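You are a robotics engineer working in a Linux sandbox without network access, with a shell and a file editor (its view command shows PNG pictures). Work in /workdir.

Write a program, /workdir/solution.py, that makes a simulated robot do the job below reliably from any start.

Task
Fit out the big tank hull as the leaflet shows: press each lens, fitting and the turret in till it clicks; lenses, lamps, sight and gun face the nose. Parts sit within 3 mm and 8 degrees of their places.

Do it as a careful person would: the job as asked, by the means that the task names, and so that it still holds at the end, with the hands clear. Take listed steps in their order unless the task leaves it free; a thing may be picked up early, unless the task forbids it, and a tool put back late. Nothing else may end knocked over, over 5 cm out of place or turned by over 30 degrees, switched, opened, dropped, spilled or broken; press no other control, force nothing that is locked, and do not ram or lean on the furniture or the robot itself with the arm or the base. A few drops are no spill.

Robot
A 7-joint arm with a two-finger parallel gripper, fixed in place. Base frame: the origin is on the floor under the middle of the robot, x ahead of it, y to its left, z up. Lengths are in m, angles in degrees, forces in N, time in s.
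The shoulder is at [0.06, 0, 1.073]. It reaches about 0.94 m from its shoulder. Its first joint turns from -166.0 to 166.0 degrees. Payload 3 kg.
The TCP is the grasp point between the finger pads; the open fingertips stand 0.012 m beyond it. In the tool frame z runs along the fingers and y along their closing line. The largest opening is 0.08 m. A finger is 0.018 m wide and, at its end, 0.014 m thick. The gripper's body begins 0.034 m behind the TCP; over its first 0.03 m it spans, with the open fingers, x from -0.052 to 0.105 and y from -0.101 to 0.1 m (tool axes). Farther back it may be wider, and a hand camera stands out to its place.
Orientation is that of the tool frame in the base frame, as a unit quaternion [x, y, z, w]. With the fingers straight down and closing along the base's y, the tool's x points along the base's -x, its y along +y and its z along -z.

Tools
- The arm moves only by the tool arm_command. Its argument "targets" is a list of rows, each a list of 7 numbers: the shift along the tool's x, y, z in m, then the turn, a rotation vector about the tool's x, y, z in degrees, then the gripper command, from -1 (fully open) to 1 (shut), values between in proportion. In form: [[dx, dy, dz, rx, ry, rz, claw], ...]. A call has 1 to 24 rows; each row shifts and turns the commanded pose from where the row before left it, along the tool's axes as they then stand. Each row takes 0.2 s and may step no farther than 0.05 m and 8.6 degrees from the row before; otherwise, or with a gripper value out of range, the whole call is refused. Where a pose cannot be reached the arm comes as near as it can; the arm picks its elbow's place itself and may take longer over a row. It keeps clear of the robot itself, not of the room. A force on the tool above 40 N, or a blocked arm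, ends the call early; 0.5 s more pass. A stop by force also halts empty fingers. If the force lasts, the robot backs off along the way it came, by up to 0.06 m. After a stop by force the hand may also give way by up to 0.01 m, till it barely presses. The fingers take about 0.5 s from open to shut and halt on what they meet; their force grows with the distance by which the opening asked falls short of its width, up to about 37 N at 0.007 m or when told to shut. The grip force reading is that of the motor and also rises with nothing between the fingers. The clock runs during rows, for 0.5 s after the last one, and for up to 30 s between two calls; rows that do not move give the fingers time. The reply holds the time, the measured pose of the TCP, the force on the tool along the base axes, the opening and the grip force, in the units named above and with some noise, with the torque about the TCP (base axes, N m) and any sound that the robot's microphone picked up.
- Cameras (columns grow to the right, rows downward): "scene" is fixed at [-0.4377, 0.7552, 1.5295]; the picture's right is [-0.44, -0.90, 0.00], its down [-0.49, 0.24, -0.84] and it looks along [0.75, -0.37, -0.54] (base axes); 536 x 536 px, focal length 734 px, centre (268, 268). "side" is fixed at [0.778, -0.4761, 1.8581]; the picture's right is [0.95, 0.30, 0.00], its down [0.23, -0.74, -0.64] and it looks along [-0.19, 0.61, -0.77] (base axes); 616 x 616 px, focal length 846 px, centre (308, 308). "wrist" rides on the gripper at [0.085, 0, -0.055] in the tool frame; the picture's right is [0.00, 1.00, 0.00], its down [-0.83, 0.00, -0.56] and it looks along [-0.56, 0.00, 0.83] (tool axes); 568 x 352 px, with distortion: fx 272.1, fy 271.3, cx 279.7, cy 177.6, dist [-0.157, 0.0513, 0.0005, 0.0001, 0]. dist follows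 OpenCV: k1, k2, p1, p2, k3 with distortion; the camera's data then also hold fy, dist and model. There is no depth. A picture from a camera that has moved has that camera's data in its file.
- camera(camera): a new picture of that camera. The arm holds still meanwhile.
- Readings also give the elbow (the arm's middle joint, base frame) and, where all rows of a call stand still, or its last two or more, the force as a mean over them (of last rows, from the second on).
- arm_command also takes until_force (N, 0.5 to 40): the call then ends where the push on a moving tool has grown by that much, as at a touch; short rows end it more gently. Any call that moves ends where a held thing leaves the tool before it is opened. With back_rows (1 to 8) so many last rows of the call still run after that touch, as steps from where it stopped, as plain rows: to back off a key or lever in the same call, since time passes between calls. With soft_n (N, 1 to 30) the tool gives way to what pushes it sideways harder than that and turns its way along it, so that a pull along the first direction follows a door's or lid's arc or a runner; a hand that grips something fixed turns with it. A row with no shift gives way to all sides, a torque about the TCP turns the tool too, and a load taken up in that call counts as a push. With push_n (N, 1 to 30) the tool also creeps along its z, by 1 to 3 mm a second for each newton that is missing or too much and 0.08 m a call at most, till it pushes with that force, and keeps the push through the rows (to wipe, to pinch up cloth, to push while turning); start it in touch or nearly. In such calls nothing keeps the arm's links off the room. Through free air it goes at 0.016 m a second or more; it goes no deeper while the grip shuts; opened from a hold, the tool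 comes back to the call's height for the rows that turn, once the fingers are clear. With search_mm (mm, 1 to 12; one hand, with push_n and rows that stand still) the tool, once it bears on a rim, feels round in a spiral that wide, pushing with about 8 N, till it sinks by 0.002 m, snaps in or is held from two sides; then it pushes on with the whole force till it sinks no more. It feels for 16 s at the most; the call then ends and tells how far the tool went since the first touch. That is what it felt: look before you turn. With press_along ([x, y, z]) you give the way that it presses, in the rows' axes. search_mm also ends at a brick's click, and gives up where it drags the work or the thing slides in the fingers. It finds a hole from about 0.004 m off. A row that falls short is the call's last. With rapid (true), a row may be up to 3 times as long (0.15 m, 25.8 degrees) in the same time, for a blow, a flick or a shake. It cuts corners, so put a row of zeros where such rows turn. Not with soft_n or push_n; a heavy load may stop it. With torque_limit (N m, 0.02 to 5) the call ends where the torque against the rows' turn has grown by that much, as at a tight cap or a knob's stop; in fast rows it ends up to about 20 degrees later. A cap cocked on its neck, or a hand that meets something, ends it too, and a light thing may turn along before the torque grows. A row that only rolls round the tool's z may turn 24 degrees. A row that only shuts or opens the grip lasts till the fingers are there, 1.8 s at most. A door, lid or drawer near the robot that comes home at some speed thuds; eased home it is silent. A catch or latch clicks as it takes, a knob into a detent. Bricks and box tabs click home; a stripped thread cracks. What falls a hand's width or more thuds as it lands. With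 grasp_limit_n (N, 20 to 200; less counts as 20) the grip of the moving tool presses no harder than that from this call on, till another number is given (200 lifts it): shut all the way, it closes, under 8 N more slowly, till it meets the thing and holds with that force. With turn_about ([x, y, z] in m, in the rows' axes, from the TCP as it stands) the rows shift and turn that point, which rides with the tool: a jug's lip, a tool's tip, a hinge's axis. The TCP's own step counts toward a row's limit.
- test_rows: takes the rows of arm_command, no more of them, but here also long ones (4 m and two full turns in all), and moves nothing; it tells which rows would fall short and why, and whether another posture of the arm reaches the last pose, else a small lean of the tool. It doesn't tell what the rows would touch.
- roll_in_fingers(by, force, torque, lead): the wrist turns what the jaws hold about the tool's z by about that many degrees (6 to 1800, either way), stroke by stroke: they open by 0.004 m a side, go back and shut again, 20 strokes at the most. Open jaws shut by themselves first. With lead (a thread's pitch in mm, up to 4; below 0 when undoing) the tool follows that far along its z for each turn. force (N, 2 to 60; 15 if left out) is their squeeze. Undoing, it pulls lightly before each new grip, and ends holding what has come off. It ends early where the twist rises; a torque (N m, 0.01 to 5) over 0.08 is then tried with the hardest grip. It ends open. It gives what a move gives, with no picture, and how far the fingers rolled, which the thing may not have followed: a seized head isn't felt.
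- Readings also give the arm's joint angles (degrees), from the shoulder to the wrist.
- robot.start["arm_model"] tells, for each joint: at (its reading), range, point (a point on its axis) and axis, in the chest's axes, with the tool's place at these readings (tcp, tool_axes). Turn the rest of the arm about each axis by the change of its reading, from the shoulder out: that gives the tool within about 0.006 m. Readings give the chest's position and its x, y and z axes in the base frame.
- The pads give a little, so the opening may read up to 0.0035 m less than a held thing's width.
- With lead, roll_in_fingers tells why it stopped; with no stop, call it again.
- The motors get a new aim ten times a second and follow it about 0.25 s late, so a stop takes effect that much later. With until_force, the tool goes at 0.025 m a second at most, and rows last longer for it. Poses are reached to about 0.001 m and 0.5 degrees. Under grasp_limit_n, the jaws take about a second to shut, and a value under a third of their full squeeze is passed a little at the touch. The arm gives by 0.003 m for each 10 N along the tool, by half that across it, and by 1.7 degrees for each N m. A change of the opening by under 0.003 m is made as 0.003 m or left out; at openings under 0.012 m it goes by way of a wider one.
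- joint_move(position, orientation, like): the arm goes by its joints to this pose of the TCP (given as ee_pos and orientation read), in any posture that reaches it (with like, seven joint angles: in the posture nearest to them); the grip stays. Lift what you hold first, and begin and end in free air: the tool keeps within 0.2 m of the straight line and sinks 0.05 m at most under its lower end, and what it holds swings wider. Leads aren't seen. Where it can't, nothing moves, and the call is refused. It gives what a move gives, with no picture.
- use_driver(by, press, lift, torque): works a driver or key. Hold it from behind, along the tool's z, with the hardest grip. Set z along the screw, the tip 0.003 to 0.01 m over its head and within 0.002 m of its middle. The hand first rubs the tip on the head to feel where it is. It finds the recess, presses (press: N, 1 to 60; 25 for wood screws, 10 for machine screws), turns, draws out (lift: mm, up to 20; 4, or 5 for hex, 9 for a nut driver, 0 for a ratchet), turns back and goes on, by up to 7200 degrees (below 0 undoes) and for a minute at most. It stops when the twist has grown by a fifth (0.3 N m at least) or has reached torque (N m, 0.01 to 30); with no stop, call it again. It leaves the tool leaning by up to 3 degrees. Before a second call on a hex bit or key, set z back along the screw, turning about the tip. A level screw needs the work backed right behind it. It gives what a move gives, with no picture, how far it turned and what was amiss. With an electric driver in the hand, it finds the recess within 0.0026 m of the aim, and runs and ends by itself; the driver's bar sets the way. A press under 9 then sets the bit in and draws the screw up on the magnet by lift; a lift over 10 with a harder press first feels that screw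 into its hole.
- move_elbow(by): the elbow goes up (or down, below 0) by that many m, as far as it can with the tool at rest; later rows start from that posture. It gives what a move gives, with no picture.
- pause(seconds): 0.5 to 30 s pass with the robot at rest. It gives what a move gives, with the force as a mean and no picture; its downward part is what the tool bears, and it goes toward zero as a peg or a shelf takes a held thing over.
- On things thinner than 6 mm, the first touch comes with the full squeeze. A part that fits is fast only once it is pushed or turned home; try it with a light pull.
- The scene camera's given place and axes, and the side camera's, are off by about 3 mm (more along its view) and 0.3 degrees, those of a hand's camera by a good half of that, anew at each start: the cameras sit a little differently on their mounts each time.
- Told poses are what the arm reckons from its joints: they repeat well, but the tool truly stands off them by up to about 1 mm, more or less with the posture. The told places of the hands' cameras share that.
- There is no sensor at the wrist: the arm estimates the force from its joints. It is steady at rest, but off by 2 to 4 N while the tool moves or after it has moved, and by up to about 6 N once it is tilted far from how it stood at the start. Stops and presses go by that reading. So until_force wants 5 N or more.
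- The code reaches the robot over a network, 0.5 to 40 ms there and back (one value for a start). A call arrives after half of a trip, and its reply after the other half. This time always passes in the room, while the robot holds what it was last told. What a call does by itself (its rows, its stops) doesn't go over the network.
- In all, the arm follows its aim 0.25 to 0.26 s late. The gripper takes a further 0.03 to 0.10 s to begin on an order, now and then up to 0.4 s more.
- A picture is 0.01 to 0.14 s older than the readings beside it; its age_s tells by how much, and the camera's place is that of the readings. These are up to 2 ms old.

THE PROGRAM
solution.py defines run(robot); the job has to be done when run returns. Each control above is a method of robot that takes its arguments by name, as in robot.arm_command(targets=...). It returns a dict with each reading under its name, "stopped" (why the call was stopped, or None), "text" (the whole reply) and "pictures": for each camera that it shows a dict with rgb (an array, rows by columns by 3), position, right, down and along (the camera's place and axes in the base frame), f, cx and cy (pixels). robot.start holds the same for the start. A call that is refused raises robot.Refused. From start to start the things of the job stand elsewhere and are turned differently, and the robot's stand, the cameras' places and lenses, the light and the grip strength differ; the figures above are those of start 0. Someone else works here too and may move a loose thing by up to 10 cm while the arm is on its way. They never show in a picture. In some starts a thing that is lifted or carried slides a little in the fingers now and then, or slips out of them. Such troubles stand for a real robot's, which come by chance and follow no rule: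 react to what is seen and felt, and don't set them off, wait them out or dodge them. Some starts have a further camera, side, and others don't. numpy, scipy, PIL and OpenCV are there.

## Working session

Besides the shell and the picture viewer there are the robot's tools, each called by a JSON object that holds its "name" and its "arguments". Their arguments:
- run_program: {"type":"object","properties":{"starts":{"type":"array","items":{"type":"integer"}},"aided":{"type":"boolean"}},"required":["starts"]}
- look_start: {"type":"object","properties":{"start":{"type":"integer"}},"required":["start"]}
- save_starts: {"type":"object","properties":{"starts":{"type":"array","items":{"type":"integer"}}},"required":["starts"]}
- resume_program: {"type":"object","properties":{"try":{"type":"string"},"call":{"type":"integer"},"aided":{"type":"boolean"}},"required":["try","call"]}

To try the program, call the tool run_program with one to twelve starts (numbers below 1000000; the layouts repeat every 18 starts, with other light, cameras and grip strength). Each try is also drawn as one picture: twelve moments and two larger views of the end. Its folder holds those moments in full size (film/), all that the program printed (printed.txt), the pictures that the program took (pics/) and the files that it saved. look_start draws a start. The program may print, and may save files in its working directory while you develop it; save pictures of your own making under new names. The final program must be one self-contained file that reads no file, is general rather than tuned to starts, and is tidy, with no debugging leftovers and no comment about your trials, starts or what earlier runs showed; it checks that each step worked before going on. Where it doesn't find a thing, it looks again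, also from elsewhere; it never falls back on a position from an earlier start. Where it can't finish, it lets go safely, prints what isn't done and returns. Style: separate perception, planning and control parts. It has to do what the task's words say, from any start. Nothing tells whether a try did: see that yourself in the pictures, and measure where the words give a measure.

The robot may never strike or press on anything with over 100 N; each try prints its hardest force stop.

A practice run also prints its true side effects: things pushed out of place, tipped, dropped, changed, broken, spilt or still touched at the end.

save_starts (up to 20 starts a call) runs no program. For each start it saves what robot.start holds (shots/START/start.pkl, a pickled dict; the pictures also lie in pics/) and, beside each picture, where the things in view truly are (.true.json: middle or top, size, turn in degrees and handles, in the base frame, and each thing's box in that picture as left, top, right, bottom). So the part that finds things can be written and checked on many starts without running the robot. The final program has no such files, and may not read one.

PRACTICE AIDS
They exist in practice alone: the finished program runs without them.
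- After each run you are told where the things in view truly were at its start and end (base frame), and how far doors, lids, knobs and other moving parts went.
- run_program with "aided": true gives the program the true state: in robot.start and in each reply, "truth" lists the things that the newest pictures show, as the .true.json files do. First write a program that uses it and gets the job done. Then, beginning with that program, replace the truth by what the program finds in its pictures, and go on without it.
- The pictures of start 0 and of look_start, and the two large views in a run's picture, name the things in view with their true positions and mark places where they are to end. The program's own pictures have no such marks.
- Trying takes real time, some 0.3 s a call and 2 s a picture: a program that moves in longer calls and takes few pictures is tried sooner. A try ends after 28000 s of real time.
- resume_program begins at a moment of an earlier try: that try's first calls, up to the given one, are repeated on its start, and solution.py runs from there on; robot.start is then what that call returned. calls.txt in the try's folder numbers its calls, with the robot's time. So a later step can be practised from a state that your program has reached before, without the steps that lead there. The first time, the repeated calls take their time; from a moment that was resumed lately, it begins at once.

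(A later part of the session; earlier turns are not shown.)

```bash
cd /workdir && cat src/50_plan.py src/60_arm.py
```

```text
# ================================================== planning

class Reach:
    """What the arm can reach with its elbow up, from the lengths of its links."""

    def __init__(self, start):
        model = start["arm_model"]
        points, tcp = np.array(model["point"]), np.array(model["tcp"])
        self.shoulder = points[0] + start["chest position"]
        self.upper_arm = np.linalg.norm(points[3] - points[0])
        self.forearm = np.linalg.norm(points[5] - points[3])
        self.hand = float((tcp - points[5]) @ model["axis"][6])
        self.offset = float(np.linalg.norm(np.cross(tcp - points[5], model["axis"][6])))
        self.roll_range = model["range"][6]

    def bearing(self, point):
        return heading(point - self.shoulder)

    def radius(self, point):
        return float(np.linalg.norm((point - self.shoulder)[:2]))

    def roll(self, tool):
        """The angle of the last joint at this tool pose."""
        middle = np.mean(self.roll_range)
        return wrap(self.bearing(tool[:3, 3]) - tool_yaw(tool) - middle) + middle

    def posture(self, tool):
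        """How much of the arm's length is to spare, and the angle between forearm and fingers."""
        along = tool[:3, 2]
        wrist = tool[:3, 3] - self.hand * along - self.shoulder
        wrist -= self.offset * unit(wrist - (wrist @ along) * along)
        span = np.linalg.norm(wrist)
        cosine = (self.forearm ** 2 + span ** 2 - self.upper_arm ** 2) / (2 * self.forearm * span)
        forearm = turn(unit(np.cross(Z, wrist)), np.degrees(np.arccos(np.clip(cosine, -1, 1)))) @ unit(wrist)
        outward = np.sign(np.cross(along, forearm) @ np.cross(wrist, Z))
        return self.upper_arm + self.forearm - span, outward * np.degrees(np.arccos(np.clip(forearm @ along, -1, 1)))


def tool_yaw(tool):
    """Where the hand camera would look, were the tool set upright by the shortest way."""
    x, y = tool[:3, 0], tool[:3, 1]
    return heading([y[1] - x[0], -y[0] - x[1]])


def sweep(reach, start, goal):
    """Poses between start and goal, on an arc round the shoulder, turning the way that the last joint allows."""
    swing = wrap(reach.bearing(goal[:3, 3]) - reach.bearing(start[:3, 3]))
    twist = swing + reach.roll(start) - reach.roll(goal)
    foot = make_pose(reach.shoulder)

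    def swung(pose, about_shoulder, about_itself):
        place = apply(foot @ make_pose(rotation=turn(Z, about_shoulder)) @ inverse(foot), pose[:3, 3])
        return make_pose(place, turn(Z, about_itself) @ pose[:3, :3])

    unswung = swung(goal, -swing, -twist)
    count = int(np.ceil(max(abs(twist) / 7.5, difference(start, goal)[0] / 0.04, 1)))
    return [swung(between(start, unswung, i / count), swing * i / count, twist * i / count) for i in range(1, count)]


def box_surface(x, y, z, step):
    """Points (m) on the faces of a box given in mm."""
    ticks = [np.linspace(a, b, max(2, int(abs(b - a) / step) + 2)) for a, b in (x, y, z)]
    points = np.stack(np.meshgrid(*ticks), axis=-1).reshape(-1, 3)
    return points[np.any((points == points.min(axis=0)) | (points == points.max(axis=0)), axis=1)] * MM


FINGERTIP = 12 * MM
FINGER = np.concatenate([box_surface((-9, 9), (0, 14), (-6, 12), 4), box_surface((-10, 10), (0, 20), (-14, -6), 7),
                         box_surface((-11, 11), (0, 27), (-34, -14), 7)])
HAND = np.concatenate([box_surface(*box) for box in (
    ((-19, 19), (-100, 100), (-35, -34), 7), ((-26, 26), (-101, 101), (-56, -55), 12),
    ((-32, 32), (-101, 101), (-100, -80), 30), ((-52, -28), (-20, 20), (-90, -45), 12),
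    ((72, 105), (-17, 17), (-90, -50), 12), ((80, 96), (-17, 17), (-46, -45), 8),
    ((-50, 50), (-50, 50), (-300, -100), 100))])


def finger_points(opening):
    one = FINGER + Y * opening / 2
    return np.concatenate([one, one * [1, -1, 1]])


def outer_points(part):
    return np.concatenate([apply(pose, box_surface(*zip(low / MM, high / MM), 8)) for pose, low, high in part.boxes()])


def floor_under(part):
    place = [*part.middle[:2], part.body[:, 2].min()]
    return make_pose(place), np.array([-0.1, -0.1, -0.02]), np.array([0.1, 0.1, 0.0])


@dataclass(eq=False)
class Hold:
    """A way to pinch a part."""
    axis: np.ndarray        # the level line along which the fingers close
    width: float
    aim: np.ndarray         # the tool's z passes through this point
    tip: float              # height of the fingertips
    price: float = 0.0
    leans: tuple = (0, 7, 14, 20, 26, 31)
    rolls: bool = False     # the part is round between the fingers, so the hand leans toward either finger
    presses: bool = True    # the part can be pressed home in this hold
    slack: float = 0.0      # by how much the width may differ, as the part gives way to the fingers

    def placed(self, pose):
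        return replace(self, axis=pose[:3, :3] @ self.axis, aim=apply(pose, self.aim), tip=pose[2, 3] + self.tip)

    def matches(self, opening):
        """Whether the shut fingers, at this opening, have the part as meant. Their pads give a little."""
        return -3.5 * MM - self.slack < opening - self.width < 0.5 * MM + self.slack

    def tools(self):
        """The tool's poses, each with its lean."""
        for flip, lean in itertools.product((0, 180), sorted({*self.leans, *np.negative(self.leans)})):
            yaw = heading(self.axis) + 90 + flip
            if self.rolls:
                rotation = pointing_down(yaw) @ turn(X, lean)
                back = self.tip + FINGERTIP - self.aim[2]
            else:
                rotation = pointing_down(yaw, lean)
                back = (self.tip - (FINGER @ rotation[2]).min() - self.aim[2]) / -rotation[2, 2]
            yield make_pose(self.aim - back * rotation[:, 2], rotation), abs(lean)


def make_hold(axis, width, aim, tip, **options):
    return Hold(axis, width * MM, np.array(aim, float) * MM, tip * MM, **options)


def block_holds(name):
    """Across the block, low or higher up, and lengthwise; a sloping face leaves only a low hold for carrying."""
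    width, length, _ = KINDS[name].size / MM
    lengthwise = (make_hold(Y, length, (0, 0, 17), 2.0, price=6.0, presses=False) if KINDS[name].mark
                  else make_hold(Y, length, (0, 0, 17), 6.2))
    return [make_hold(X, width, (0, 0, 17), 6.2), make_hold(X, width, (0, 0, 18), 7.8, price=9.0), lengthwise]


HOLDS = {name: block_holds(name) for name in ("lens", "lamp", "locker", "grille", "sight")}
HOLDS["drum"] = [make_hold(X, 30.4, (0, 0, 18), 10.0), make_hold(X, 30.4, (0, 0, 19), 12.5, price=5.0),
                 make_hold(Y, 16.9, (0, 0, 12.7), 8.7, price=4.0, leans=(0, 5, 10, 14), rolls=True)]
HOLDS["turret"] = [make_hold(X, 54.3, (0, 0, 40), 27.8, leans=(0, 7)),
                   make_hold(X, 54.5, (0, 0, 38), 25.6, leans=(14, 20, 26, 31)),
                   make_hold(X, 2 * GUN_RADIUS, (0, -58, GUN_HEIGHT), 17.0, presses=False)]
HOLDS["cupola"] = [make_hold(turn(Z, angle) @ X, 19.0, (0, 0, 14), 2.8) for angle in (0, 45, 90, 135)]


def usual_holds(part):
    return [hold.placed(part.pose) for hold in HOLDS[part.kind.name]]


def makeshift_holds(part, skews=(0, 15, -15, 30, -30), offsets=(0, 6, -6), leans=(0, 14, 26, 35)):
    """Holds for carrying a small part that has fallen or is hemmed in: also askew and off its middle."""
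    body, holds = part.body, []
    foot, height = body[:, 2].min(), np.ptp(body[:, 2])
    axes = [axis for axis in part.pose[:3, :3].T if abs(axis[2]) < 0.6 and len(part.kind.solids) == 1]
    tips = {2 * MM, max(2 * MM, height - 11 * MM), height - 6 * MM}
    for axis, skew, offset, tip in itertools.product(axes, skews, offsets, sorted(tips)):
        line = turn(Z, heading(axis) + skew) @ X
        width = np.ptp(body @ line)
        aim = np.array([*part.middle[:2], foot + tip + 11 * MM]) + offset * MM * np.cross(Z, line)
        price = 20 + 0.6 * abs(skew) + 2 * abs(offset) + 30 * abs(axis[2]) + 8 * (tip > height - 7 * MM)
        holds.append(Hold(line, width, aim, foot + tip, price, leans, presses=False,
                          slack=width - np.ptp(body @ axis) + 1.5 * MM))
    return holds


@dataclass(eq=False)
class Grasp:
    hold: Hold
    tool: np.ndarray        # the tool's pose in the part's frame
    opening: float          # that of the fingers before they shut
    cost: float


@dataclass(eq=False)
class Transfer:
    """How a part is taken and where it is brought."""
    part: Thing
    grasp: Grasp
    goal: np.ndarray
    turn: np.ndarray        # which of its like poses the part takes at the goal
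    leaving: float          # the opening for letting go
    cost: float


@dataclass(eq=False)
class Load:
    """A part in the fingers."""
    part: Thing             # with the pose from which it was taken
    grasp: Grasp
    held: np.ndarray        # its pose in the tool frame
    width: float
    picture: Picture = None     # how it looked when freshly gripped

    def corners(self):
        return apply(self.held, self.part.kind.corners)

    def tool_for(self, pose):
        return pose @ inverse(self.held)


def cheapest(options):
    return min((option for option in options if option), key=lambda option: option.cost, default=None)


class Planner:
    def __init__(self, reach, bench):
        self.reach, self.bench = reach, bench

    def past_back(self, tool):
        return self.bench.floor.past_back(apply(tool, HAND)) if self.bench.floor else -1.0

    def strain(self, tool):
        """A price for the pose: nearness to the arm's limits and to the leaflet. Infinite if out of reach."""
        spare, bend = self.reach.posture(tool)
        roll, (least, most) = self.reach.roll(tool), self.reach.roll_range
        roll_spare = min(roll - least, most - roll)
        if spare < 6 * MM or bend < 0 or roll_spare < 12:
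            return np.inf
        return (0.8 * max(0.0, 25 - spare / MM) + 0.4 * max(0.0, 28 - bend) + 0.2 * max(0.0, 35 - roll_spare)
                + 0.5 * max(0.0, self.past_back(tool) / MM + 5))

    def pulled_in(self, tool, past_back=0.0):
        """The pose, brought toward the robot till it is in easy reach and clear of the leaflet."""
        inward = unit((self.reach.shoulder - tool[:3, 3]) * [1, 1, 0])
        for _ in range(60):
            if self.reach.posture(tool)[0] > 8 * MM and self.past_back(tool) <= past_back:
                break
            tool = shifted(tool, 5 * MM * inward)
        return tool

    def lifted(self, tool, load=None):
        """The pose, raised till hand and load pass over everything on the bench."""
        points = np.concatenate([finger_points(0.06), HAND] + ([load.corners()] if load else []))
        top = self.bench.top() if self.bench.hull else USUAL_MAT_HEIGHT + 0.2
        return shifted(tool, Z * max(0.0, top + 0.012 - apply(tool, points)[:, 2].min()))

    def route(self, start, goal, load=None):
        """Poses that lead up, across and down to the goal."""
        up, over = self.lifted(start, load), self.lifted(goal, load)
        allowed = max(0.0, self.past_back(up), self.past_back(over))
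        across = [self.pulled_in(self.lifted(pose, load), allowed) for pose in sweep(self.reach, up, over)]
        return [up, *across, over, goal]

    def view(self, target, height, swivel=0.0):
        """A tool pose from which the hand camera, this high over the mat, looks at the target."""
        floor = self.bench.floor
        yaw = swivel + (heading(floor.outward) if floor else self.reach.bearing(target))
        eye = np.array([*target[:2], self.bench.level]) + height * (Z - 0.42 * turn(Z, yaw) @ X)
        rotation = pointing_down(yaw)
        return self.pulled_in(make_pose(eye - rotation @ CAMERA_MOUNT[:3, 3], rotation), -0.01)

    def swivels(self, part, height):
        """Sides from which to look at the part, first those that show most of it."""
        def hidden(swivel):
            tool = self.view(part.middle, height, swivel)
            share = self.bench.share_hidden(part, apply(tool, CAMERA_MOUNT[:3, 3]))
            return share + 0.001 * abs(swivel % 80) + 2.0 * np.isinf(self.strain(tool))
        return sorted((0, 80, -80, 40, -40, 120, -120), key=hidden)

    def search_views(self, near):
        """Targets, heights and swivels of views that cover the mat, those near this place first."""
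        floor, hull = self.bench.floor, self.bench.hull
        across = np.cross(Z, floor.outward)
        spots = [hull.place + a * across + b * floor.outward
                 for a in np.arange(-0.36, 0.37, 0.18) for b in (-0.12, 0.0, 0.12)]
        spots.sort(key=lambda spot: np.linalg.norm(spot - near))
        return [(near, 0.22, 0.0)] + [(spot, 0.19, swivel) for swivel in (0.0, -70.0, 70.0) for spot in spots]

    def crowding(self, tool, obstacles):
        """A price for the nearness of the hand's body to the floor and the obstacles. Infinite if it may touch."""
        hand = apply(tool, HAND)
        hand = hand[hand[:, 2] < self.bench.level + 0.11]
        if not len(hand):
            return 0.0
        room = min(gap(hand, obstacles, 4 * MM), hand[:, 2].min() - self.bench.level - 0.01)
        return np.inf if room < 1.5 * MM else 100.0 * (room < 4 * MM)

    def price(self, tool, obstacles):
        price = self.strain(tool) + 0.02 * abs(self.reach.roll(tool))
        return price + self.crowding(tool, obstacles) if np.isfinite(price) else price

    @staticmethod
    def free_opening(tool, width, plays, margin, obstacles):
        """The widest opening, with one of these plays a side, at which the fingers keep the margin; or None."""
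        for opening in (min(width + 2 * play * MM, 0.08) for play in plays):
            fingers = apply(tool, np.concatenate([finger_points(width), finger_points(opening)]))
            if gap(fingers, obstacles, margin) >= margin:
                return opening
        return None

    def has_room(self, tool, opening, part):
        """Whether the hand, round the part, keeps clear of everything else."""
        points = np.concatenate([finger_points(opening), HAND])
        return gap(apply(tool, points), self.bench.obstacles(but=part), MM) > 0.0

    def leaving_opening(self, tool, load):
        """The opening with which to let go of a load that has been set down."""
        width, obstacles = max(load.width, load.grasp.hold.width), self.bench.obstacles(but=load.part)
        return self.free_opening(tool, width, (8, 5, 3), 1.5 * MM, obstacles) or width + 3 * MM

    def grasps(self, part, holds):
        """The grasps by which the hand can get at the part, the cheapest first."""
        obstacles, grasps = self.bench.obstacles(but=part) + [floor_under(part)], []
        for hold in holds:
            for tool, lean in hold.tools():
                failures = sum(abs(tool[:3, 1] @ failed[:3, 1]) > 0.98 and difference(tool, failed)[0] < 0.01
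                               for failed in part.failed_grasps)
                cost = hold.price + 0.35 * lean + 40 * failures + self.price(tool, obstacles)
                if np.isinf(cost):
                    continue
                opening = self.free_opening(tool, hold.width, (8, 5, 3), 1.5 * MM, obstacles)
                if not opening and hold.slack:
                    opening, cost = self.free_opening(tool, hold.width, (3, 2), 0.3 * MM, obstacles), cost + 50
                if opening:
                    grasps.append(Grasp(hold, inverse(part.pose) @ tool, opening, cost))
        return sorted(grasps, key=lambda grasp: grasp.cost)

    def transfer(self, part, grasps, goal, turns=(0,)):
        """The cheapest way to bring the part to the goal in one of these grasps, or None."""
        obstacles = self.bench.obstacles(but=part)
        options = [(grasp.cost + self.price(goal @ turned @ grasp.tool, obstacles), grasp, turned)
                   for grasp in grasps for turned in (make_pose(rotation=turn(Z, angle)) for angle in turns)]
        options = [option for option in options if np.isfinite(option[0])]
        for cost, grasp, turned in sorted(options, key=lambda option: option[0]):
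            tool, width = goal @ turned @ grasp.tool, grasp.hold.width
            narrow = self.free_opening(shifted(tool, 1.5 * MM * Z), width, (1.5,), 0.2 * MM, obstacles)
            if narrow:
                wide = self.free_opening(tool, width, (4,), 2 * MM, obstacles)
                return Transfer(part, grasp, goal, turned, wide or narrow, cost)
        return None

    def fitting(self, part, slot):
        """The way to press the part into the slot straight from where it stands, or None."""
        if not self.bench.stands_ready(part):
            return None
        grasps = self.grasps(part, [hold for hold in usual_holds(part) if hold.presses])
        return self.transfer(part, grasps, self.bench.seat(slot), part.kind.turns[::1 + len(part.kind.turns) // 12])

    def tipping(self, part):
        """The way to tip a part that lies on the floor onto its foot, or a quarter turn nearer to that; or None.

        From its sloping face a part is first tipped onto a flank.
        """
        if is_upright(part.pose) or self.bench.on_hull(part.middle):
            return None
        ups, options = (X, -X) if -0.8 < part.pose[2, 2] < -0.3 else (Z,), []
        holds = makeshift_holds(part, (0,), (0,), (26, 31, 36, 42))
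        grasps = self.grasps(part, [hold for hold in holds if abs(hold.axis @ part.pose[:3, :3] @ ups[0]) < 0.5])
        for twist in (0, 45, -45, 90, -90) if grasps else ():
            for place in itertools.islice(self.free_places(part, twist), 1):
                options += [self.tipping_at(part, place, replace(grasp, cost=grasp.cost + 0.05 * abs(twist)), up, short)
                            for grasp, up, short in itertools.product(grasps, ups, (0, 10, 20))]
        return cheapest(options)

    def tipping_at(self, part, place, grasp, up, short):
        """The transfer that raises the part's axis up at this place; the last degrees, short, it falls by itself."""
        line, up = (place @ grasp.tool)[:3, 1], place[:3, :3] @ up
        needed = np.degrees(np.arctan2(np.cross(up, Z) @ line, up[2]))
        angle = np.sign(needed) * (min(abs(needed), 90) - short)
        tipped = Thing(part.kind, make_pose(rotation=turn(line, angle) @ place[:3, :3]))
        tool, floor = tipped.pose @ grasp.tool, Thing(part.kind, place).body[:, 2].min()
        if tool[2, 2] > -np.cos(np.radians(45)):
            return None
        lowest = min(tipped.body[:, 2].min(), apply(tool, FINGER)[:, 2].min() - 4.5 * MM)
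        goal = shifted(tipped.pose, [*(apply(place, part.kind.centre) - tipped.middle)[:2], floor - lowest])
        price = 0.7 * short + (tipped.body[:, 2].min() - lowest) / MM
        return self.transfer(part, [replace(grasp, cost=grasp.cost + price)], goal)

    def free_places(self, part, twist):
        """Poses of the part, turned by the twist, on free flat floor in easy reach, the nearest first."""
        obstacles = self.bench.obstacles(but=part)
        turned = Thing(part.kind, make_pose(rotation=turn(Z, twist) @ part.pose[:3, :3]))
        turned.pose = shifted(turned.pose, -turned.body[:, 2].min() * Z)
        body, points = turned.body, outer_points(turned)

        def price(place):
            radius = self.reach.radius(place)
            return np.linalg.norm(place - part.place) + 3 * max(0.0, radius - 0.77, 0.52 - radius)

        for place in sorted(level_grid(part.place, 0.24, 0.02, self.bench.level).reshape(-1, 3), key=price):
            height = self.bench.floor.flat_height(place + body[body[:, 2] < 5 * MM])
            if height is not None:
                place = place + height * Z
                if gap(place + body, obstacles, 0.022) > 0.022 and gap(place + points, obstacles, 6 * MM) > 6 * MM:
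                    yield shifted(turned.pose, place)

    def relocation(self, part, later_cost, twists):
        """The cheapest way to set the part down at a free place, or None. later_cost prices the part as it is there."""
        for holds in (usual_holds(part) if is_upright(part.pose) else [], makeshift_holds(part)):
            grasps, options = self.grasps(part, holds)[:60], []
            for twist in twists if grasps else ():
                for pose in itertools.islice(self.free_places(part, twist), 0, 48, 2):
                    transfer = self.transfer(part, grasps, pose)
                    if transfer:
                        with self.bench.supposing(part, pose):
                            transfer.cost += later_cost() + 0.05 * abs(twist)
                        if np.isfinite(transfer.cost):
                            options.append(transfer)
                            break
            if options:
                return cheapest(options)
        return None

    def staging(self, part, slot):
        """The way to bring the part to a place where its next step can be taken, or None."""
        def later_cost():
            step = self.fitting(part, slot) or self.tipping(part)
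            return step.cost if step else np.inf
        if self.bench.on_hull(part.middle):
            return self.relocation(part, lambda: 0.0, (0, 45, -45))
        return self.relocation(part, later_cost, (0, 45, -45) if is_upright(part.pose) else (0, 45, -45, 90, -90))

    def clearing(self, part):
        """The way to move the nearest of the part's neighbours away from it, or None."""
        def distance(other):
            return gap(outer_points(other), part.boxes())
        for other in sorted((other for other in self.bench.loose if other is not part), key=distance):
            if distance(other) < 0.035:
                transfer = self.relocation(other, lambda: 0.0 if distance(other) > 0.04 else np.inf, (0, 45, -45))
                if transfer:
                    return transfer
        return None

    def thumb(self, slot):
        """The tool's pose with the shut fingertips on top of the part in this slot, or None."""
        seat = self.bench.seat(slot)
        top = apply(seat, slot.kind.crown)
        obstacles = [box for box in self.bench.obstacles() if gap(top[None], [box]) > 4 * MM]
        options = []
        for yaw, lean in itertools.product(heading(seat[:3, 1]) + np.arange(0, 360, 90), (0, 8, 16)):
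            rotation = pointing_down(yaw, lean)
            tool = make_pose(top - rotation @ [9 * MM * (lean > 0), 0.0, FINGERTIP], rotation)
            if self.free_opening(tool, 0.0, (0,), 0.5 * MM, obstacles) is not None:
                options.append((self.price(tool, obstacles) + lean, tool))
        cost, tool = min(options, key=lambda option: option[0], default=(np.inf, None))
        return tool if np.isfinite(cost) else None


# ================================================== control

class Setback(Exception):
    """A step did not go as planned."""


class Arm:
    """The robot's arm, gripper, microphone and cameras."""

    ROW_SHIFT, ROW_TURN, ROWS = 0.045, 8.0, 24
    PRESS_STEP, LIGHT_PUSH, FIRM_PUSH = 1.6 * MM, 7.5, 30.0
    YIELD = 0.1 * MM        # sideways step for each newton of side force while pressing

    def __init__(self, robot):
        self.robot = robot
        self.reach = Reach(robot.start)
        self.snapped, self.pops = False, []
        self._read(robot.start)
        self.want_opening(self.opening)
        self.mount = locate_hand_camera(robot.start["pictures"]["wrist"], self.opening)

    def _read(self, reply):
        self.tool = make_pose(reply["ee_pos"], Rotation.from_quat(reply["orientation"]).as_matrix())
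        self.force = np.array(reply["contact_force"], float)
        self.opening = float(reply["opening"])
        self.stopped = reply.get("stopped")
        heard = str(reply.get("heard") or "")
        self.snapped |= "snap" in heard
        if "pop" in heard:
            self.pops.append(self.tool[:3, 3])
        log(*(["  !", self.stopped, reply.get("heard")] if self.stopped or reply.get("heard") else []), setattr(self, "joints", np.array(reply["joint angles"])) or "")

    def _run(self, rows, **options):
        for first in range(0, len(rows), self.ROWS):
            targets = [[*map(float, row), self.claw] for row in rows[first:first + self.ROWS]]
            try:
                self._read(self.robot.arm_command(targets=targets, **options))
            except self.robot.Refused as refusal:
                raise Setback(f"a move was refused: {refusal}") from None
            if self.stopped:
                return False
        return True

    def heard_snap(self):
        """Whether a part has snapped home since the last asking."""
        heard, self.snapped = self.snapped, False
        return heard

    def heard_pops(self):
        """Where the TCP was whenever a part has popped out since the last asking."""
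        places, self.pops = self.pops, []
        return places

    def want_opening(self, opening):
        """The opening for the moves to come."""
        self.claw = float(np.clip(1.0 - opening / 0.04, -1.0, 1.0))

    def set_opening(self, opening):
        self.want_opening(opening)
        self._run([np.zeros(6)])

    def follow(self, poses, step=ROW_SHIFT, **options):
        """Go through the poses on straight lines; tells whether the arm got through without a stop."""
        rows, last = [], self.tool
        for goal in poses:
            distance, angle = difference(last, goal)
            count = int(np.ceil(max(distance / step, angle / self.ROW_TURN) - 1e-6))
            points = [last] + [between(last, goal, (i + 1) / count) for i in range(count)]
            changes = [inverse(a) @ b for a, b in zip(points, points[1:])]
            rows += [[*change[:3, 3], *turn_vector(change[:3, :3])] for change in changes]
            last = goal
        return self._run(rows, **options)

    def move(self, *poses, step=ROW_SHIFT):
        if not self.follow(poses, step):
            raise Setback(f"a move was stopped: {self.stopped}")

    def settle_at(self, goal):
        """Take out what is left of the way to a goal that the tool is near."""
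        if difference(self.tool, goal)[0] > 0.4 * MM:
            self.move(goal)

    def feel_toward(self, goal, force):
        """Go to the goal slowly and end at a touch of this force; tells whether there was none."""
        return self.follow([goal], 4 * MM, until_force=force)

    def nudge(self, shift):
        return self._run([[*(shift @ self.tool[:3, :3]), 0.0, 0.0, 0.0]])

    def press(self, travel, free_run=0.0, past_click=False):
        """Push down step by step, giving way sideways, till a click or the limit, and ease off.

        Over the free run nothing should resist, so there a light push is the limit.
        """
        start, rest = self.tool[:3, 3], self.force
        asked, load, sunk = np.zeros(3), np.zeros(3), 0.0
        self.heard_snap()
        while ((past_click or not self.snapped) and sunk < travel
               and np.linalg.norm(load) < (self.LIGHT_PUSH if sunk < free_run else self.FIRM_PUSH)):
            step = self.YIELD * load * [1, 1, 0] * (load[2] > 3.0) - self.PRESS_STEP * Z
            if not self.nudge(step):
                return
            asked, load, sunk = asked + step, self.force - rest, start[2] - self.tool[2, 3]
            log("    p", asked * 1e3, (self.tool[:3, 3] - start) * 1e3, load, self.opening * 1e3)
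        sprung = asked - (self.tool[:3, 3] - start)
        self.nudge(-sprung * max(0.0, 1.0 - 0.7 * MM / max(-sprung[2], 0.1 * MM)))
        log("    eased", (self.tool[:3, 3] - start) * 1e3, self.force - rest)

    def look(self):
        data = self.robot.camera(camera="wrist")["pictures"]["wrist"]
        return Picture(data, self.tool @ self.mount, self.tool, self.opening)

    def fixed_views(self):
        names = [name for name in self.robot.start["pictures"] if name != "wrist"]
        return [Picture(self.robot.camera(camera=name)["pictures"][name]) for name in names]
```

```bash
cd /workdir && cat src/10_geometry.py src/20_edges.py src/30_kit.py
```

```text
"""Fit out the big model tank: lenses, lamps, lockers, grilles, drums, turret, cupola, sight.

The hand camera finds the hull and the parts by fitting models of their colours and edges. Each part is
gripped, lined up over its socket by sight and pressed in till it clicks, in the order of the leaflet.

Parts of this file: geometry, perception, planning, control, the job.
Lengths are in m and angles in degrees. A pose is a 4 x 4 matrix.
"""
import itertools
from contextlib import contextmanager, suppress
from dataclasses import dataclass, field, replace

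import cv2
import numpy as np
from scipy.spatial.transform import Rotation

MM = 0.001
X, Y, Z = np.eye(3)


# ================================================== geometry

def turn(axis, degrees):
    return Rotation.from_rotvec(np.asarray(axis, float) * degrees, degrees=True).as_matrix()


def turn_vector(rotation):
    return Rotation.from_matrix(rotation).as_rotvec(degrees=True)


def make_pose(place=(0, 0, 0), rotation=None):
    pose = np.eye(4)
    pose[:3, 3] = place
    if rotation is not None:
        pose[:3, :3] = rotation
    return pose


def inverse(pose):
    return make_pose(-pose[:3, :3].T @ pose[:3, 3], pose[:3, :3].T)


def apply(pose, points):
    return np.asarray(points, float) @ pose[:3, :3].T + pose[:3, 3]


def shifted(pose, shift):
    return make_pose(pose[:3, 3] + shift, pose[:3, :3])


def unit(vector):
    vector = np.asarray(vector, float)
    return vector / np.maximum(np.linalg.norm(vector, axis=-1, keepdims=True), 1e-12)


def heading(vector):
    return float(np.degrees(np.arctan2(vector[1], vector[0])))


def wrap(degrees):
    return (degrees + 180.0) % 360.0 - 180.0


def difference(a, b):
    """Distance and angle between two poses."""
    return (float(np.linalg.norm(a[:3, 3] - b[:3, 3])),
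            float(np.linalg.norm(turn_vector(a[:3, :3].T @ b[:3, :3]))))


def is_upright(pose):
    return pose[2, 2] > 0.98


def between(a, b, share):
    rotation = a[:3, :3] @ turn(turn_vector(a[:3, :3].T @ b[:3, :3]), share)
    return make_pose(a[:3, 3] + share * (b[:3, 3] - a[:3, 3]), rotation)


def pointing_down(yaw, lean=0.0):
    """Tool axes: fingers down, the hand camera looking toward yaw, the fingertips leant that way."""
    return turn(Z, yaw) @ turn(Y, -lean) @ np.diag([-1.0, 1.0, -1.0])

# ================================================== perception: pictures and edge models

class Picture:
    """An image with its camera model. For the hand camera, tool and opening tell where the hand was."""

    def __init__(self, data, pose=None, tool=None, opening=0.08):
        self.rgb = np.asarray(data["rgb"], np.float32)
        if pose is None:
            axes = np.stack([data["right"], data["down"], data["along"]], axis=1)
            pose = make_pose(data["position"], Rotation.from_matrix(axes).as_matrix())
        self.pose, self.tool, self.opening = pose, tool, opening
        self.focal = np.array([data["f"], data.get("fy", data["f"])], float)
        self.centre = np.array([data["cx"], data["cy"]], float) - 0.5
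        self.dist = np.asarray(data.get("dist", np.zeros(5)), float)
        self.size = np.array(self.rgb.shape[1::-1])

    @property
    def eye(self):
        return self.pose[:3, 3]

    def _distort(self, x, y):
        k1, k2, p1, p2, k3 = self.dist
        r2 = x * x + y * y
        gain = 1 + r2 * (k1 + r2 * (k2 + r2 * k3))
        return (x * gain + 2 * p1 * x * y + p2 * (r2 + 2 * x * x),
                y * gain + p1 * (r2 + 2 * y * y) + 2 * p2 * x * y)

    def project(self, points):
        local = (points - self.eye) @ self.pose[:3, :3]
        depth = np.maximum(local[..., 2], 1e-3)
        x, y = self._distort(np.clip(local[..., 0] / depth, -3, 3), np.clip(local[..., 1] / depth, -3, 3))
        return np.stack([x, y], axis=-1) * self.focal + self.centre

    def rays(self, pixels):
        seen = (np.asarray(pixels, float) - self.centre) / self.focal
        ideal = seen.copy()
        for _ in range(15):
            ideal += seen - np.stack(self._distort(ideal[..., 0], ideal[..., 1]), axis=-1)
        return unit(np.concatenate([ideal, np.ones_like(ideal[..., :1])], axis=-1) @ self.pose[:3, :3].T)

    def on_level(self, pixels, height):
        rays = self.rays(pixels)
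        return self.eye + rays * ((height - self.eye[2]) / np.minimum(rays[..., 2], -1e-3))[..., None]

    def inside(self, pixels, margin=3):
        return np.all((pixels > margin) & (pixels < self.size - 1 - margin), axis=-1)

    def colours(self, pixels):
        flat = np.ascontiguousarray(pixels, np.float32).reshape(-1, 2)
        grid = np.resize(flat, (-(-len(flat) // 512) * 512, 2)).reshape(-1, 512, 2)
        found = cv2.remap(self.rgb, grid, None, cv2.INTER_CUBIC, borderMode=cv2.BORDER_REPLICATE)
        return found.reshape(-1, 3)[:len(flat)].reshape(pixels.shape[:-1] + (3,))

    def behind_fingers(self, points, margin=0.6 * MM):
        """Which points the fingers hide from the hand camera."""
        hidden = np.zeros(points.shape[:-1], bool)
        if self.tool is not None:
            to_tool = inverse(self.tool)
            eye, local = apply(to_tool, self.eye), apply(to_tool, points)
            for low, high in finger_boxes(self.opening):
                hidden |= sight_crosses_box(eye, local, low - margin, high + margin)
        return hidden

    def shows(self, points):
        return self.inside(self.project(points)) & ~self.behind_fingers(points)

    def open_view(self):
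        """An image that is 0 where the fingers are, and 1 elsewhere."""
        view = np.ones(self.rgb.shape[:2], np.float32)
        if self.tool is not None:
            for low, high in finger_boxes(self.opening):
                fill_outline(view, self.project(apply(self.tool, box_corners(*zip(low, high)))), 0.0)
        return view


def fill_outline(image, pixels, value):
    cv2.fillConvexPoly(image, cv2.convexHull(np.rint(np.clip(pixels, -2000, 2000)).astype(np.int32)), value)


def sight_crosses_box(eye, points, low, high):
    step = points - eye
    step = np.where(np.abs(step) < 1e-9, 1e-9, step)
    a, b = (low - eye) / step, (high - eye) / step
    enter, leave = np.minimum(a, b).max(axis=-1), np.maximum(a, b).min(axis=-1)
    return (enter < leave) & (enter < 1.0) & (leave > 0.0)


class Edges:
    """Short straight pieces of a thing's edges.

    faces holds the normals on both sides: a piece shows if one faces the eye, or, on a rounded
    surface (outline), if only one does. bright points to the lighter side where that is known.
    """

    def __init__(self):
        self.ends, self.faces = np.zeros((0, 2, 3)), np.zeros((0, 2, 3))
        self.bright, self.outline = np.zeros((0, 3)), np.zeros(0, bool)

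    def add(self, a, b, faces=(Z, Z), bright=(0, 0, 0), outline=False, piece=4 * MM, trim=0.7 * MM):
        a, b = np.asarray(a, float), np.asarray(b, float)
        a, b = a + trim * unit(b - a), b - trim * unit(b - a)
        count = max(1, round(np.linalg.norm(b - a) / piece))
        points = np.linspace(a, b, count + 1)
        self.ends = np.concatenate([self.ends, np.stack([points[:-1], points[1:]], axis=1)])
        self.faces = np.concatenate([self.faces, np.tile(unit(faces), (count, 1, 1))])
        self.bright = np.concatenate([self.bright, np.tile(bright, (count, 1))])
        self.outline = np.concatenate([self.outline, np.full(count, outline)])
        return self

    def join(self, other, pose):
        """Add another model's pieces, set at the pose."""
        self.ends = np.concatenate([self.ends, apply(pose, other.ends)])
        self.faces = np.concatenate([self.faces, other.faces @ pose[:3, :3].T])
        self.bright = np.concatenate([self.bright, other.bright @ pose[:3, :3].T])
        self.outline = np.concatenate([self.outline, other.outline])
        return self

    def showing(self, picture, pose, blocks=()):
        """Indices of the pieces that the picture can show; blocks are (pose, low, high) of things in the way."""
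        ends = apply(pose, self.ends)
        middle = ends.mean(axis=1)
        toward = unit(picture.eye - middle)
        facing = np.einsum("nfk,nk->nf", self.faces @ pose[:3, :3].T, toward)
        seen = np.where(self.outline, facing.prod(axis=1) < 0, facing.max(axis=1) > 0.08)
        seen &= np.abs((unit(ends[:, 1] - ends[:, 0]) * toward).sum(axis=1)) < 0.93
        seen &= picture.shows(ends).all(axis=1)
        for block_pose, low, high in blocks:
            back = inverse(block_pose)
            seen &= ~sight_crosses_box(apply(back, picture.eye), apply(back, middle), low, high)
        return np.flatnonzero(seen)


class EdgeScan:
    """How strong an edge the picture has at each offset across the pieces of a posed model."""

    STEP = 0.5

    def __init__(self, picture, edges, pose, reach, blocks=()):
        self.picture = picture
        self.index = edges.showing(picture, pose, blocks)
        ends = apply(pose, edges.ends[self.index])
        self.points = ends.mean(axis=1)
        self.pixels = picture.project(self.points)
        half = 0.5 * (picture.project(ends[:, 1]) - picture.project(ends[:, 0]))
        self.normal = unit(half)[:, ::-1] * [1, -1]
        self.offsets = np.arange(-reach, reach + 0.01, self.STEP)
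        if not len(self.index):
            self.strength = np.zeros((0, len(self.offsets)))
            return
        across = np.arange(-reach - self.STEP, reach + self.STEP + 0.01, self.STEP)
        along = np.linspace(-0.8, 0.8, 5)
        grid = (self.pixels[:, None, None] + across[None, :, None, None] * self.normal[:, None, None]
                + along[None, None, :, None] * half[:, None, None])
        profile = picture.colours(grid).mean(axis=2)
        level = profile.mean(axis=(1, 2), keepdims=True) + 40.0
        slope = (profile[:, 2:] - profile[:, :-2]) / (2 * self.STEP * level)
        bright = edges.bright[self.index] @ pose[:3, :3].T
        side = np.sign(((picture.project(self.points + MM * bright) - self.pixels) * self.normal).sum(axis=1))
        self.strength = np.where(side[:, None] == 0, np.sqrt((slope ** 2).mean(axis=2)),
                                 np.maximum(side[:, None] * slope.mean(axis=2), 0.0))

    def motion(self, moved_points):
        """Offsets across the pieces, in pixels, were their middles at moved_points."""
        return ((self.picture.project(moved_points) - self.pixels) * self.normal).sum(axis=-1)

    def peaks(self, width):
        """For each piece the offset and the strength of the best edge near it."""
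        s = self.strength
        is_peak = (s[:, 1:-1] >= s[:, :-2]) & (s[:, 1:-1] > s[:, 2:])
        merit = is_peak * clarity(s[:, 1:-1]) * np.exp(-0.5 * (self.offsets[1:-1] / width) ** 2)
        best, rows = merit.argmax(axis=1) + 1, np.arange(len(s))
        left, top, right = s[rows, best - 1], s[rows, best], s[rows, best + 1]
        fine = np.clip(0.5 * (right - left) / np.maximum(2 * top - left - right, 1e-9), -1, 1)
        return self.offsets[best] + self.STEP * fine, top * (merit[rows, best - 1] > 0)


def clarity(strength):
    """Edge strength squeezed to 0..1, so that faint edges count beside strong ones."""
    return strength / (strength + 0.04)


@dataclass
class Fit:
    pose: np.ndarray
    support: float      # share of the model's visible pieces that lie on an edge of the picture
    pieces: int


def fit_edges(pictures, edges, guess, spread, blocks=()):
    """The pose near guess that lays the model's edges on those of the pictures.

    spread holds how far off the guess may be: three shifts and three turns.
    """
    spread = np.maximum(np.asarray(spread, float), 1e-7)
    random = np.random.default_rng(0)

    def posed(state):
        change = state * spread
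        return make_pose(guess[:3, 3] + change[:3], turn(change[3:], 1.0) @ guess[:3, :3])

    def scan(state, reach):
        pose = posed(state)
        scans = [EdgeScan(picture, edges, pose, reach, blocks) for picture in pictures]
        nudges = [posed(state + 0.01 * way) @ inverse(pose) for way in np.eye(6)]
        slopes = [np.stack([s.motion(apply(nudge, s.points)) / 0.01 for nudge in nudges], axis=1) for s in scans]
        return scans, np.concatenate(slopes)

    state = np.zeros(6)
    for scale in (1.0, 0.35):
        _, slope = scan(state, 1.0)
        if len(slope) < 4:
            return Fit(guess, 0.0, 0)
        reach = float(np.clip(np.ceil(2.5 * scale * np.linalg.norm(slope, axis=1).max()), 3, 40))
        scans, slope = scan(state, reach)
        table = clarity(np.concatenate([s.strength for s in scans])).astype(np.float32)
        state = state + best_shift(table, slope / EdgeScan.STEP, state, scale, random)

    for width in (1.5, 1.0, 0.8, 0.8):
        scans, slope = scan(state, 3.0)
        if len(slope) < 4:
            return Fit(guess, 0.0, 0)
        offset, strength = map(np.concatenate, zip(*(s.peaks(width) for s in scans)))
        step = np.zeros(6)
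        for _ in range(4):
            miss = offset - slope @ step
            weight = clarity(strength) ** 2 / (1 + (miss / (0.5 * width)) ** 2) ** 2 / 0.3 ** 2
            step = np.linalg.solve((slope.T * weight) @ slope + np.eye(6), (slope.T * weight) @ offset - state)
        state = state + step
    on_edge = (np.abs(offset - slope @ step) < 0.8) & (strength > 0.015)
    return Fit(posed(state), float(on_edge.mean()), len(on_edge))


def best_shift(table, slope, state, scale, random):
    """Search, from coarse to fine, for the change of state that gathers most edge strength."""
    rows, middle = np.arange(len(table)), table.shape[1] // 2
    typical = max(float(np.median(np.linalg.norm(slope, axis=1))), 1e-3)
    seeds = np.zeros((1, 6))
    for radius in 1.2 * scale * 0.55 ** np.arange(6):
        blur = max(0.25 * radius * typical, 0.8)
        soft = cv2.GaussianBlur(table, (2 * int(3 * blur) + 1, 1), blur)
        tries = seeds[random.integers(len(seeds), size=1500)] + radius * random.normal(size=(1500, 6))
        tries = np.concatenate([seeds, tries])
        columns = np.clip(np.rint(tries @ slope.T).astype(int) + middle, 0, table.shape[1] - 1)
        merit = soft[rows, columns].mean(axis=1) - 0.002 * ((state + tries) ** 2).sum(axis=1)
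        seeds = tries[np.argsort(-merit)[:20]]
    return seeds[0]


# ================================================== perception: models of the hand and the kit (in mm)

CAMERA_TILT = np.radians(34.2)
CAMERA_MOUNT = make_pose([0.085, 0.0, -0.055], np.array([
    [0.0, 1.0, 0.0],
    [-np.cos(CAMERA_TILT), 0.0, -np.sin(CAMERA_TILT)],
    [-np.sin(CAMERA_TILT), 0.0, np.cos(CAMERA_TILT)]]).T)


def finger_boxes(opening):
    """Boxes (low, high) in the tool frame that enclose the fingers."""
    boxes = []
    for side in (1, -1):
        for inner, outer, top, bottom, half in ((0, 13, -5.5, 10, 9.7), (7, 20, -14, -5, 10), (12, 27, -36, -14, 11)):
            y = sorted(side * (opening / 2 + d * MM) for d in (inner, outer))
            boxes.append((np.array([-half * MM, y[0], top * MM]), np.array([half * MM, y[1], bottom * MM])))
    return boxes


def pad_edges(opening):
    """The outline of the black pads as the hand camera sees it, in the tool frame."""
    near, far, top, tip, thick = 11.17, -7.74, -6.1, 7.5, 8.0
    edges = Edges()
    for side in (1, -1):
        def point(x, depth, z):
            return np.array([x * MM, side * (opening / 2 + depth * MM), z * MM])
        edges.add(point(near, thick, top), point(near, thick, tip), (X, X), side * Y, piece=3 * MM, trim=1.5 * MM)
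        edges.add(point(near, thick, top), point(far, thick, top), (-Z, -Z), side * Y, piece=3 * MM, trim=1.5 * MM)
        edges.add(point(near, 2, tip), point(near, thick, tip), (X, X), Z, piece=2 * MM)
        edges.add(point(far, 2, top), point(far, thick, top), (-Z, -Z), -X, piece=2 * MM)
    return edges


def locate_hand_camera(data, opening):
    """The hand camera's true pose in the tool frame, from where it sees the finger pads."""
    pads, to_camera = pad_edges(opening), inverse(CAMERA_MOUNT)
    seen = Edges().join(pads, to_camera)
    fit = fit_edges([Picture(data, np.eye(4))], seen, np.eye(4), [MM, MM, 2 * MM, 0.17, 0.17, 0.17])
    return CAMERA_MOUNT @ inverse(fit.pose)


def add_rim(edges, middle, size):
    """The chamfered rim of a socket for a foot of this size; middle is level with the rim's top."""
    inner = np.asarray(size, float) / 2 + 0.65
    for half, drop, inward in ((inner + 1.95, 0.0, 1), (inner, 1.65, -1)):
        for out, along, far, long in ((X, Y, half[0], half[1]), (Y, X, half[1], half[0])):
            for side in (1, -1):
                centre = np.asarray(middle, float) + side * out * far - Z * drop
                face = Z if inward > 0 else Z - 1.65 * side * out
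                edges.add((centre - along * long) * MM, (centre + along * long) * MM, (face, face),
                          -inward * side * out, piece=4.5 * MM, trim=MM)


def add_prism(edges, profile, half_width, rounded=False):
    """A (y, z) profile, counter-clockwise, drawn out along x."""
    points = np.array([[0.0, y, z] for y, z in profile]) * MM
    normals = np.cross(np.roll(points, -1, axis=0) - points, X)
    reach = X * half_width * MM
    for i, (a, b) in enumerate(zip(points, np.roll(points, -1, axis=0))):
        edges.add(a - reach, a + reach, (normals[i - 1], normals[i]), outline=rounded, piece=3.5 * MM)
        for side in (1, -1):
            edges.add(a + side * reach, b + side * reach, (side * X, normals[i]), piece=3 * MM,
                      trim=0.0 if rounded else 0.7 * MM)
    return edges


def add_circle(edges, middle, radius, faces, step=15, bright=0):
    """A level circle; faces gives the two normals from the outward direction."""
    for angle in range(0, 360, step):
        a, out, b = (turn(Z, angle + share * step) @ X for share in (0, 0.5, 1))
        edges.add((middle + a * radius) * MM, (middle + b * radius) * MM, faces(out), bright * out,
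                  piece=1.0, trim=0.0)


def box_corners(x, y, z):
    return np.array(list(itertools.product(x, y, z)), float)


def circle(radius, count=24):
    angles = np.arange(count) * 2 * np.pi / count
    return radius * np.stack([np.cos(angles), np.sin(angles)], axis=1)


@dataclass(eq=False)
class Kind:
    """A kind of thing. Its frame: origin under the middle of its foot, z up, its face or nose toward -y."""
    name: str
    edges: Edges
    solids: list            # corners of its convex pieces, the main one first
    turns: tuple            # turns about z that leave it the same
    own: str                # materials that give it away
    maybe: str              # materials that it may also show, by shade or mirroring
    falls: tuple = ()       # the turns (axis, angle) that bring it into the other poses in which it may lie
    mark: tuple = None      # a material and the corners of its patch, counter-clockwise
    crown: np.ndarray = None                        # where fingertips can press on it
    details: Edges = field(default_factory=Edges)   # fine lines that tell its top from its foot

    def __post_init__(self):
        body = self.solids[0]
        self.corners = np.concatenate(self.solids)
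        self.size = np.ptp(body, axis=0)
        self.centre = body.min(axis=0) + self.size / 2
        self.grain = float(self.size.min()) / 12
        self.radius = float(np.linalg.norm(self.corners - self.centre, axis=1).max())
        self.rests = [np.eye(4)] + [make_pose(-(body @ turn(*fall)[2]).min() * Z, turn(*fall)) for fall in self.falls]
        if self.crown is None:
            self.crown = body[body[:, 2] > body[:, 2].max() - 0.1 * MM].mean(axis=0) * [0, 0.5, 1]

    def angle(self, a, b):
        """The angle between two poses of this kind, given its symmetry."""
        return min(difference(a @ make_pose(rotation=turn(Z, angle)), b)[1] for angle in self.turns)

    def mark_facing(self, pose, eye):
        """How squarely the mark faces the eye: 1 at best, 0 or less if it cannot be seen."""
        if not self.mark:
            return 0.0
        a, b, c = apply(pose, self.mark[1][:3])
        return float(unit(np.cross(b - a, c - b)) @ unit(eye - a))


def block_edges_and_corners(half_x, profile):
    edges = add_prism(Edges(), [(y, max(z, 1.0)) for y, z in profile], half_x)
    return edges, [np.array([(x, y, z) for x in (-half_x, half_x) for y, z in profile]) * MM]


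def striped_block_kind(name, half_x, half_y, height, own, maybe, stripes, width):
    """A block with stripes across its top at these y, and at their opposites."""
    details = Edges()
    for y in (side * (middle + edge * width / 2) for middle in stripes for side in (1, -1) for edge in (1, -1)):
        details.add(np.array([-5.5, y, height]) * MM, np.array([5.5, y, height]) * MM)
    shape = block_edges_and_corners(half_x, [(-half_y, 0), (half_y, 0), (half_y, height), (-half_y, height)])
    return Kind(name, *shape, (0, 180), own, maybe, ((Y, 90), (Y, 180), (X, 90)), details=details)


def sloped_block_kind(name, half_x, half_y, height, own, maybe, slope, face):
    """A block with a sloping face. slope: the height at which it begins and the y at which it ends."""
    upper, lower = np.array([0.0, slope[1], height]), np.array([0.0, -half_y, slope[0]])
    rise = unit(upper - lower)
    window = np.array([(-1, -1), (1, -1), (1, 1), (-1, 1)]) * [half_x - 0.8, 3.7]
    outline = circle(4.1, 12) if face == "yellow" else window
    mark = (face, ((upper + lower) / 2 + outline @ np.stack([X, rise])) * MM)
    falls = ((Y, 90), (Y, -90), (X, -90), (X, 90), (X, 180 - heading(rise[1:])), (X, 180))
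    shape = block_edges_and_corners(half_x, [(-half_y, 0), (half_y, 0), (half_y, height), upper[1:], lower[1:]])
    return Kind(name, *shape, (0,), own, maybe, falls, mark)


def drum_kind():
    profile = circle(8.45) + [0, 12.7]
    edges = add_prism(Edges(), profile, 15.05, rounded=True)
    for side in (1, -1):
        face = side * Y - 0.3 * Z
        edges.add(np.array([-13, 7 * side, 1]) * MM, np.array([13, 7 * side, 1]) * MM, (face, face))
    corners = [(x, y, z) for x in (-15, 15) for y, z in profile] + list(box_corners((-13, 13), (-7, 7), (0,)))
    details = add_prism(Edges(), [(-7, 0), (7, 0), (7, 4), (-7, 4)], 13)
    details.faces[details.faces[..., 2] > 0.5] = 0.0
    return Kind("drum", edges, [np.array(corners) * MM], (0, 180), "red", "other shade",
                falls=((X, 82), (Y, 90)), details=details)


def cupola_kind():
    edges = Edges()
    add_circle(edges, Z * 0.3, 9.55, lambda out: (out, -Z))
    add_circle(edges, Z * 9.45, 9.55, lambda out: (out, out))
    add_circle(edges, Z * 11.55, 8.27, lambda out: (Z, Z))
    for angle in range(0, 360, 15):
        out = turn(Z, angle) @ X * 9.55
        edges.add(out * MM, (out + Z * 9.45) * MM, (turn(Z, 7.5) @ out, turn(Z, -7.5) @ out), outline=True)
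    corners = [(x, y, z) for z, radius in ((0, 9.5), (9.5, 9.5), (11.5, 8.3)) for x, y in circle(radius)]
    hole = Edges()
    add_circle(hole, np.zeros(3), 3.6, lambda out: (-Z, -Z), step=30, bright=1)
    return Kind("cupola", edges, [np.array(corners) * MM], tuple(range(0, 360, 15)), "olive", "mat dark shade other",
                ((X, 90), (X, 180)), details=hole)


SIGHT_SOCKET = (-11.05, -9.55, 40.1, (14, 16))      # x, y, height of the rim's top, size of the foot that it takes
CUPOLA_PEG = np.array([11.05, 14.55, 36.6])
GUN_HEIGHT, GUN_RADIUS, GUN_TIP = 26.8, 3.2, -141.5


def turret_kind():
    def ring(points, z):
        return np.array([(x, y, z) for x, y in points] + [(-x, y, z) for x, y in points[::-1]]) * MM
    roof = ring([(10.1, -29.1), (25.0, -14.4), (26.0, 13.6), (21.3, 41.2)], 36.6)
    skirt = ring([(10.2, -32.5), (26.9, -15.8), (28.2, 14.8), (23.6, 42.4)], 17.5)
    edges = Edges()
    for i in range(8):
        j = (i + 1) % 8
        wall = np.cross(skirt[j] - skirt[i], roof[i] - skirt[i])
        edges.add(roof[i], roof[j], (Z, wall))
        if i != 7:
            edges.add(skirt[i], skirt[j], (wall, wall))
    add_rim(edges, SIGHT_SOCKET[:3], SIGHT_SOCKET[3])
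    mantlet = np.array([(8.05, -31.7, 32.2), (8.05, -38.75, 32.2), (-8.05, -38.75, 32.2), (-8.05, -31.7, 32.2)]) * MM
    for a, b in zip(mantlet, mantlet[1:]):
        edges.add(a, b)
    for angle in range(0, 360, 20):
        out = turn(Y, angle) @ X
        for start, end in ((-43, -77), (-105, -135)):
            edges.add((out * GUN_RADIUS + [0, start, GUN_HEIGHT]) * MM, (out * GUN_RADIUS + [0, end, GUN_HEIGHT]) * MM,
                      (turn(Y, -10) @ out, turn(Y, 10) @ out), outline=True, piece=6 * MM)
    foot = np.array([(x, y, 0.0) for x, y in circle(25.0)]) * MM
    gun = np.array([(x, y, GUN_HEIGHT + z) for y in (-30, GUN_TIP) for x, z in circle(GUN_RADIUS + 0.3, 8)]) * MM
    return Kind("turret", edges, [np.concatenate([roof, skirt, foot]), gun], (0,), "tan",
                "white olive mat dark shade other", crown=np.array([-5.0, -6.0, SIGHT_SOCKET[2]]) * MM)


KINDS = {kind.name: kind for kind in (
    sloped_block_kind("lens", 8.0, 5.5, 14.0, "navy foil", "tray shade dark other", (6.5, -1.05), "foil"),
    sloped_block_kind("lamp", 7.0, 6.05, 15.2, "white yellow", "tray navy mat olive tan dark shade other",
                      (6.4, -1.8), "yellow"),
    striped_block_kind("locker", 6.05, 18.1, 13.9, "olive", "mat dark shade other", (10.0,), 2.6),
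    striped_block_kind("grille", 13.1, 16.1, 12.0, "dark shade", "white other", (1.8, 5.5, 9.25, 12.95), 1.5),
    drum_kind(),
    turret_kind(),
    cupola_kind(),
    sloped_block_kind("sight", 7.05, 8.0, 15.0, "dark shade foil", "navy other", (7.2, -3.45), "foil"))}

# For each pair of the hull's sockets: x, y, height of the rim's top, size of the foot that it takes.
HULL_SOCKETS = {"lens": (26.0, -57.0, 55.6, (16, 11)),
                "lamp": (46.05, -85.05, 55.0, (14, 12.3)),
                "locker": (50.4, -0.95, 55.6, (12.2, 36.2)),
                "grille": (22.0, 59.05, 55.3, (26.1, 32.1)),
                "drum": (21.0, 104.05, 47.7, (26, 13.9))}
TURRET_HOLE = np.array([0.0, -8.6, 50.7])


def hull_kind():
    edges = Edges()
    for x, y, top, size in HULL_SOCKETS.values():
        for side in (1, -1):
            add_rim(edges, (side * x, y, top), size)
    add_circle(edges, TURRET_HOLE, 26.05, lambda out: (Z, Z), step=12, bright=1)
    profile = [(-85, 0), (-122, 26), (-94, 52), (114, 50), (118, 26), (85, 0)]
    corners = np.array([(x, y, z) for x in (-58, 58) for y, z in profile]) * MM
    hole = (TURRET_HOLE + np.pad(circle(26.0), ((0, 0), (0, 1)))) * MM
    return Kind("hull", edges, [corners], (0,), "tan", "white olive dark shade other red foil navy",
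                mark=("dark", hole))


HULL = hull_kind()
DECK_HEIGHT = 51 * MM


def rim_box(x, y, top, size):
    """The box (low, high) round a socket's rim."""
    half = np.array(size) / 2 + 2.6
    return np.array([*([x, y] - half), top - 12]) * MM, np.array([*([x, y] + half), top]) * MM


def hull_boxes():
    """Boxes (low, high) that enclose the bare hull."""
    boxes = [((-60, -122, 0), (60, -110, 40)), ((-60, -110, 0), (60, 82, 51)), ((-42, 82, 0), (42, 125, 43)),
             ((-60, 82, 0), (-42, 118, 51)), ((42, 82, 0), (60, 118, 51))]
    rims = [rim_box(side * x, y, top, size) for x, y, top, size in HULL_SOCKETS.values() for side in (1, -1)]
    return [(np.array(low) * MM, np.array(high) * MM) for low, high in boxes] + rims


@dataclass(eq=False)
class Slot:
    """A place for a part: its pose there in its carrier's frame, and how deep it goes in."""
    kind: Kind
    seat: np.ndarray
    depth: float
    carrier: "Slot" = None      # the turret's slot, or None for the hull itself
    filled: bool = False        # a part stands in it
    clicked: bool = False       # it has clicked home
    fast: bool = False          # and nothing may have loosened it since
    thumbed: int = 0            # how often it was pressed after letting go
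    refusals: int = 0           # how often a part would not go in

    @property
    def entry(self):
        """A part that is less than this over its seat counts as past the rim; more leniently after each refusal."""
        return float(np.clip(self.depth - 1.8 * MM, 1.9 * MM, 5.2 * MM)) + 0.5 * MM * min(self.refusals, 3)


def leaflet_slots():
    """All places, in the order of the leaflet's steps."""
    def slot(name, mouth, depth, carrier=None):
        return Slot(KINDS[name], make_pose((mouth - Z * depth) * MM), depth * MM, carrier)
    slots = [slot(name, np.array([side * x, y, top]), 3.3 if name == "drum" else 3.7)
             for name, (x, y, top, _) in HULL_SOCKETS.items() for side in (1, -1)]
    turret = slot("turret", TURRET_HOLE, 9.7)
    return slots + [turret, slot("cupola", CUPOLA_PEG + 7 * Z, 7.0, turret),
                    slot("sight", SIGHT_SOCKET[:3], 3.7, turret)]
```

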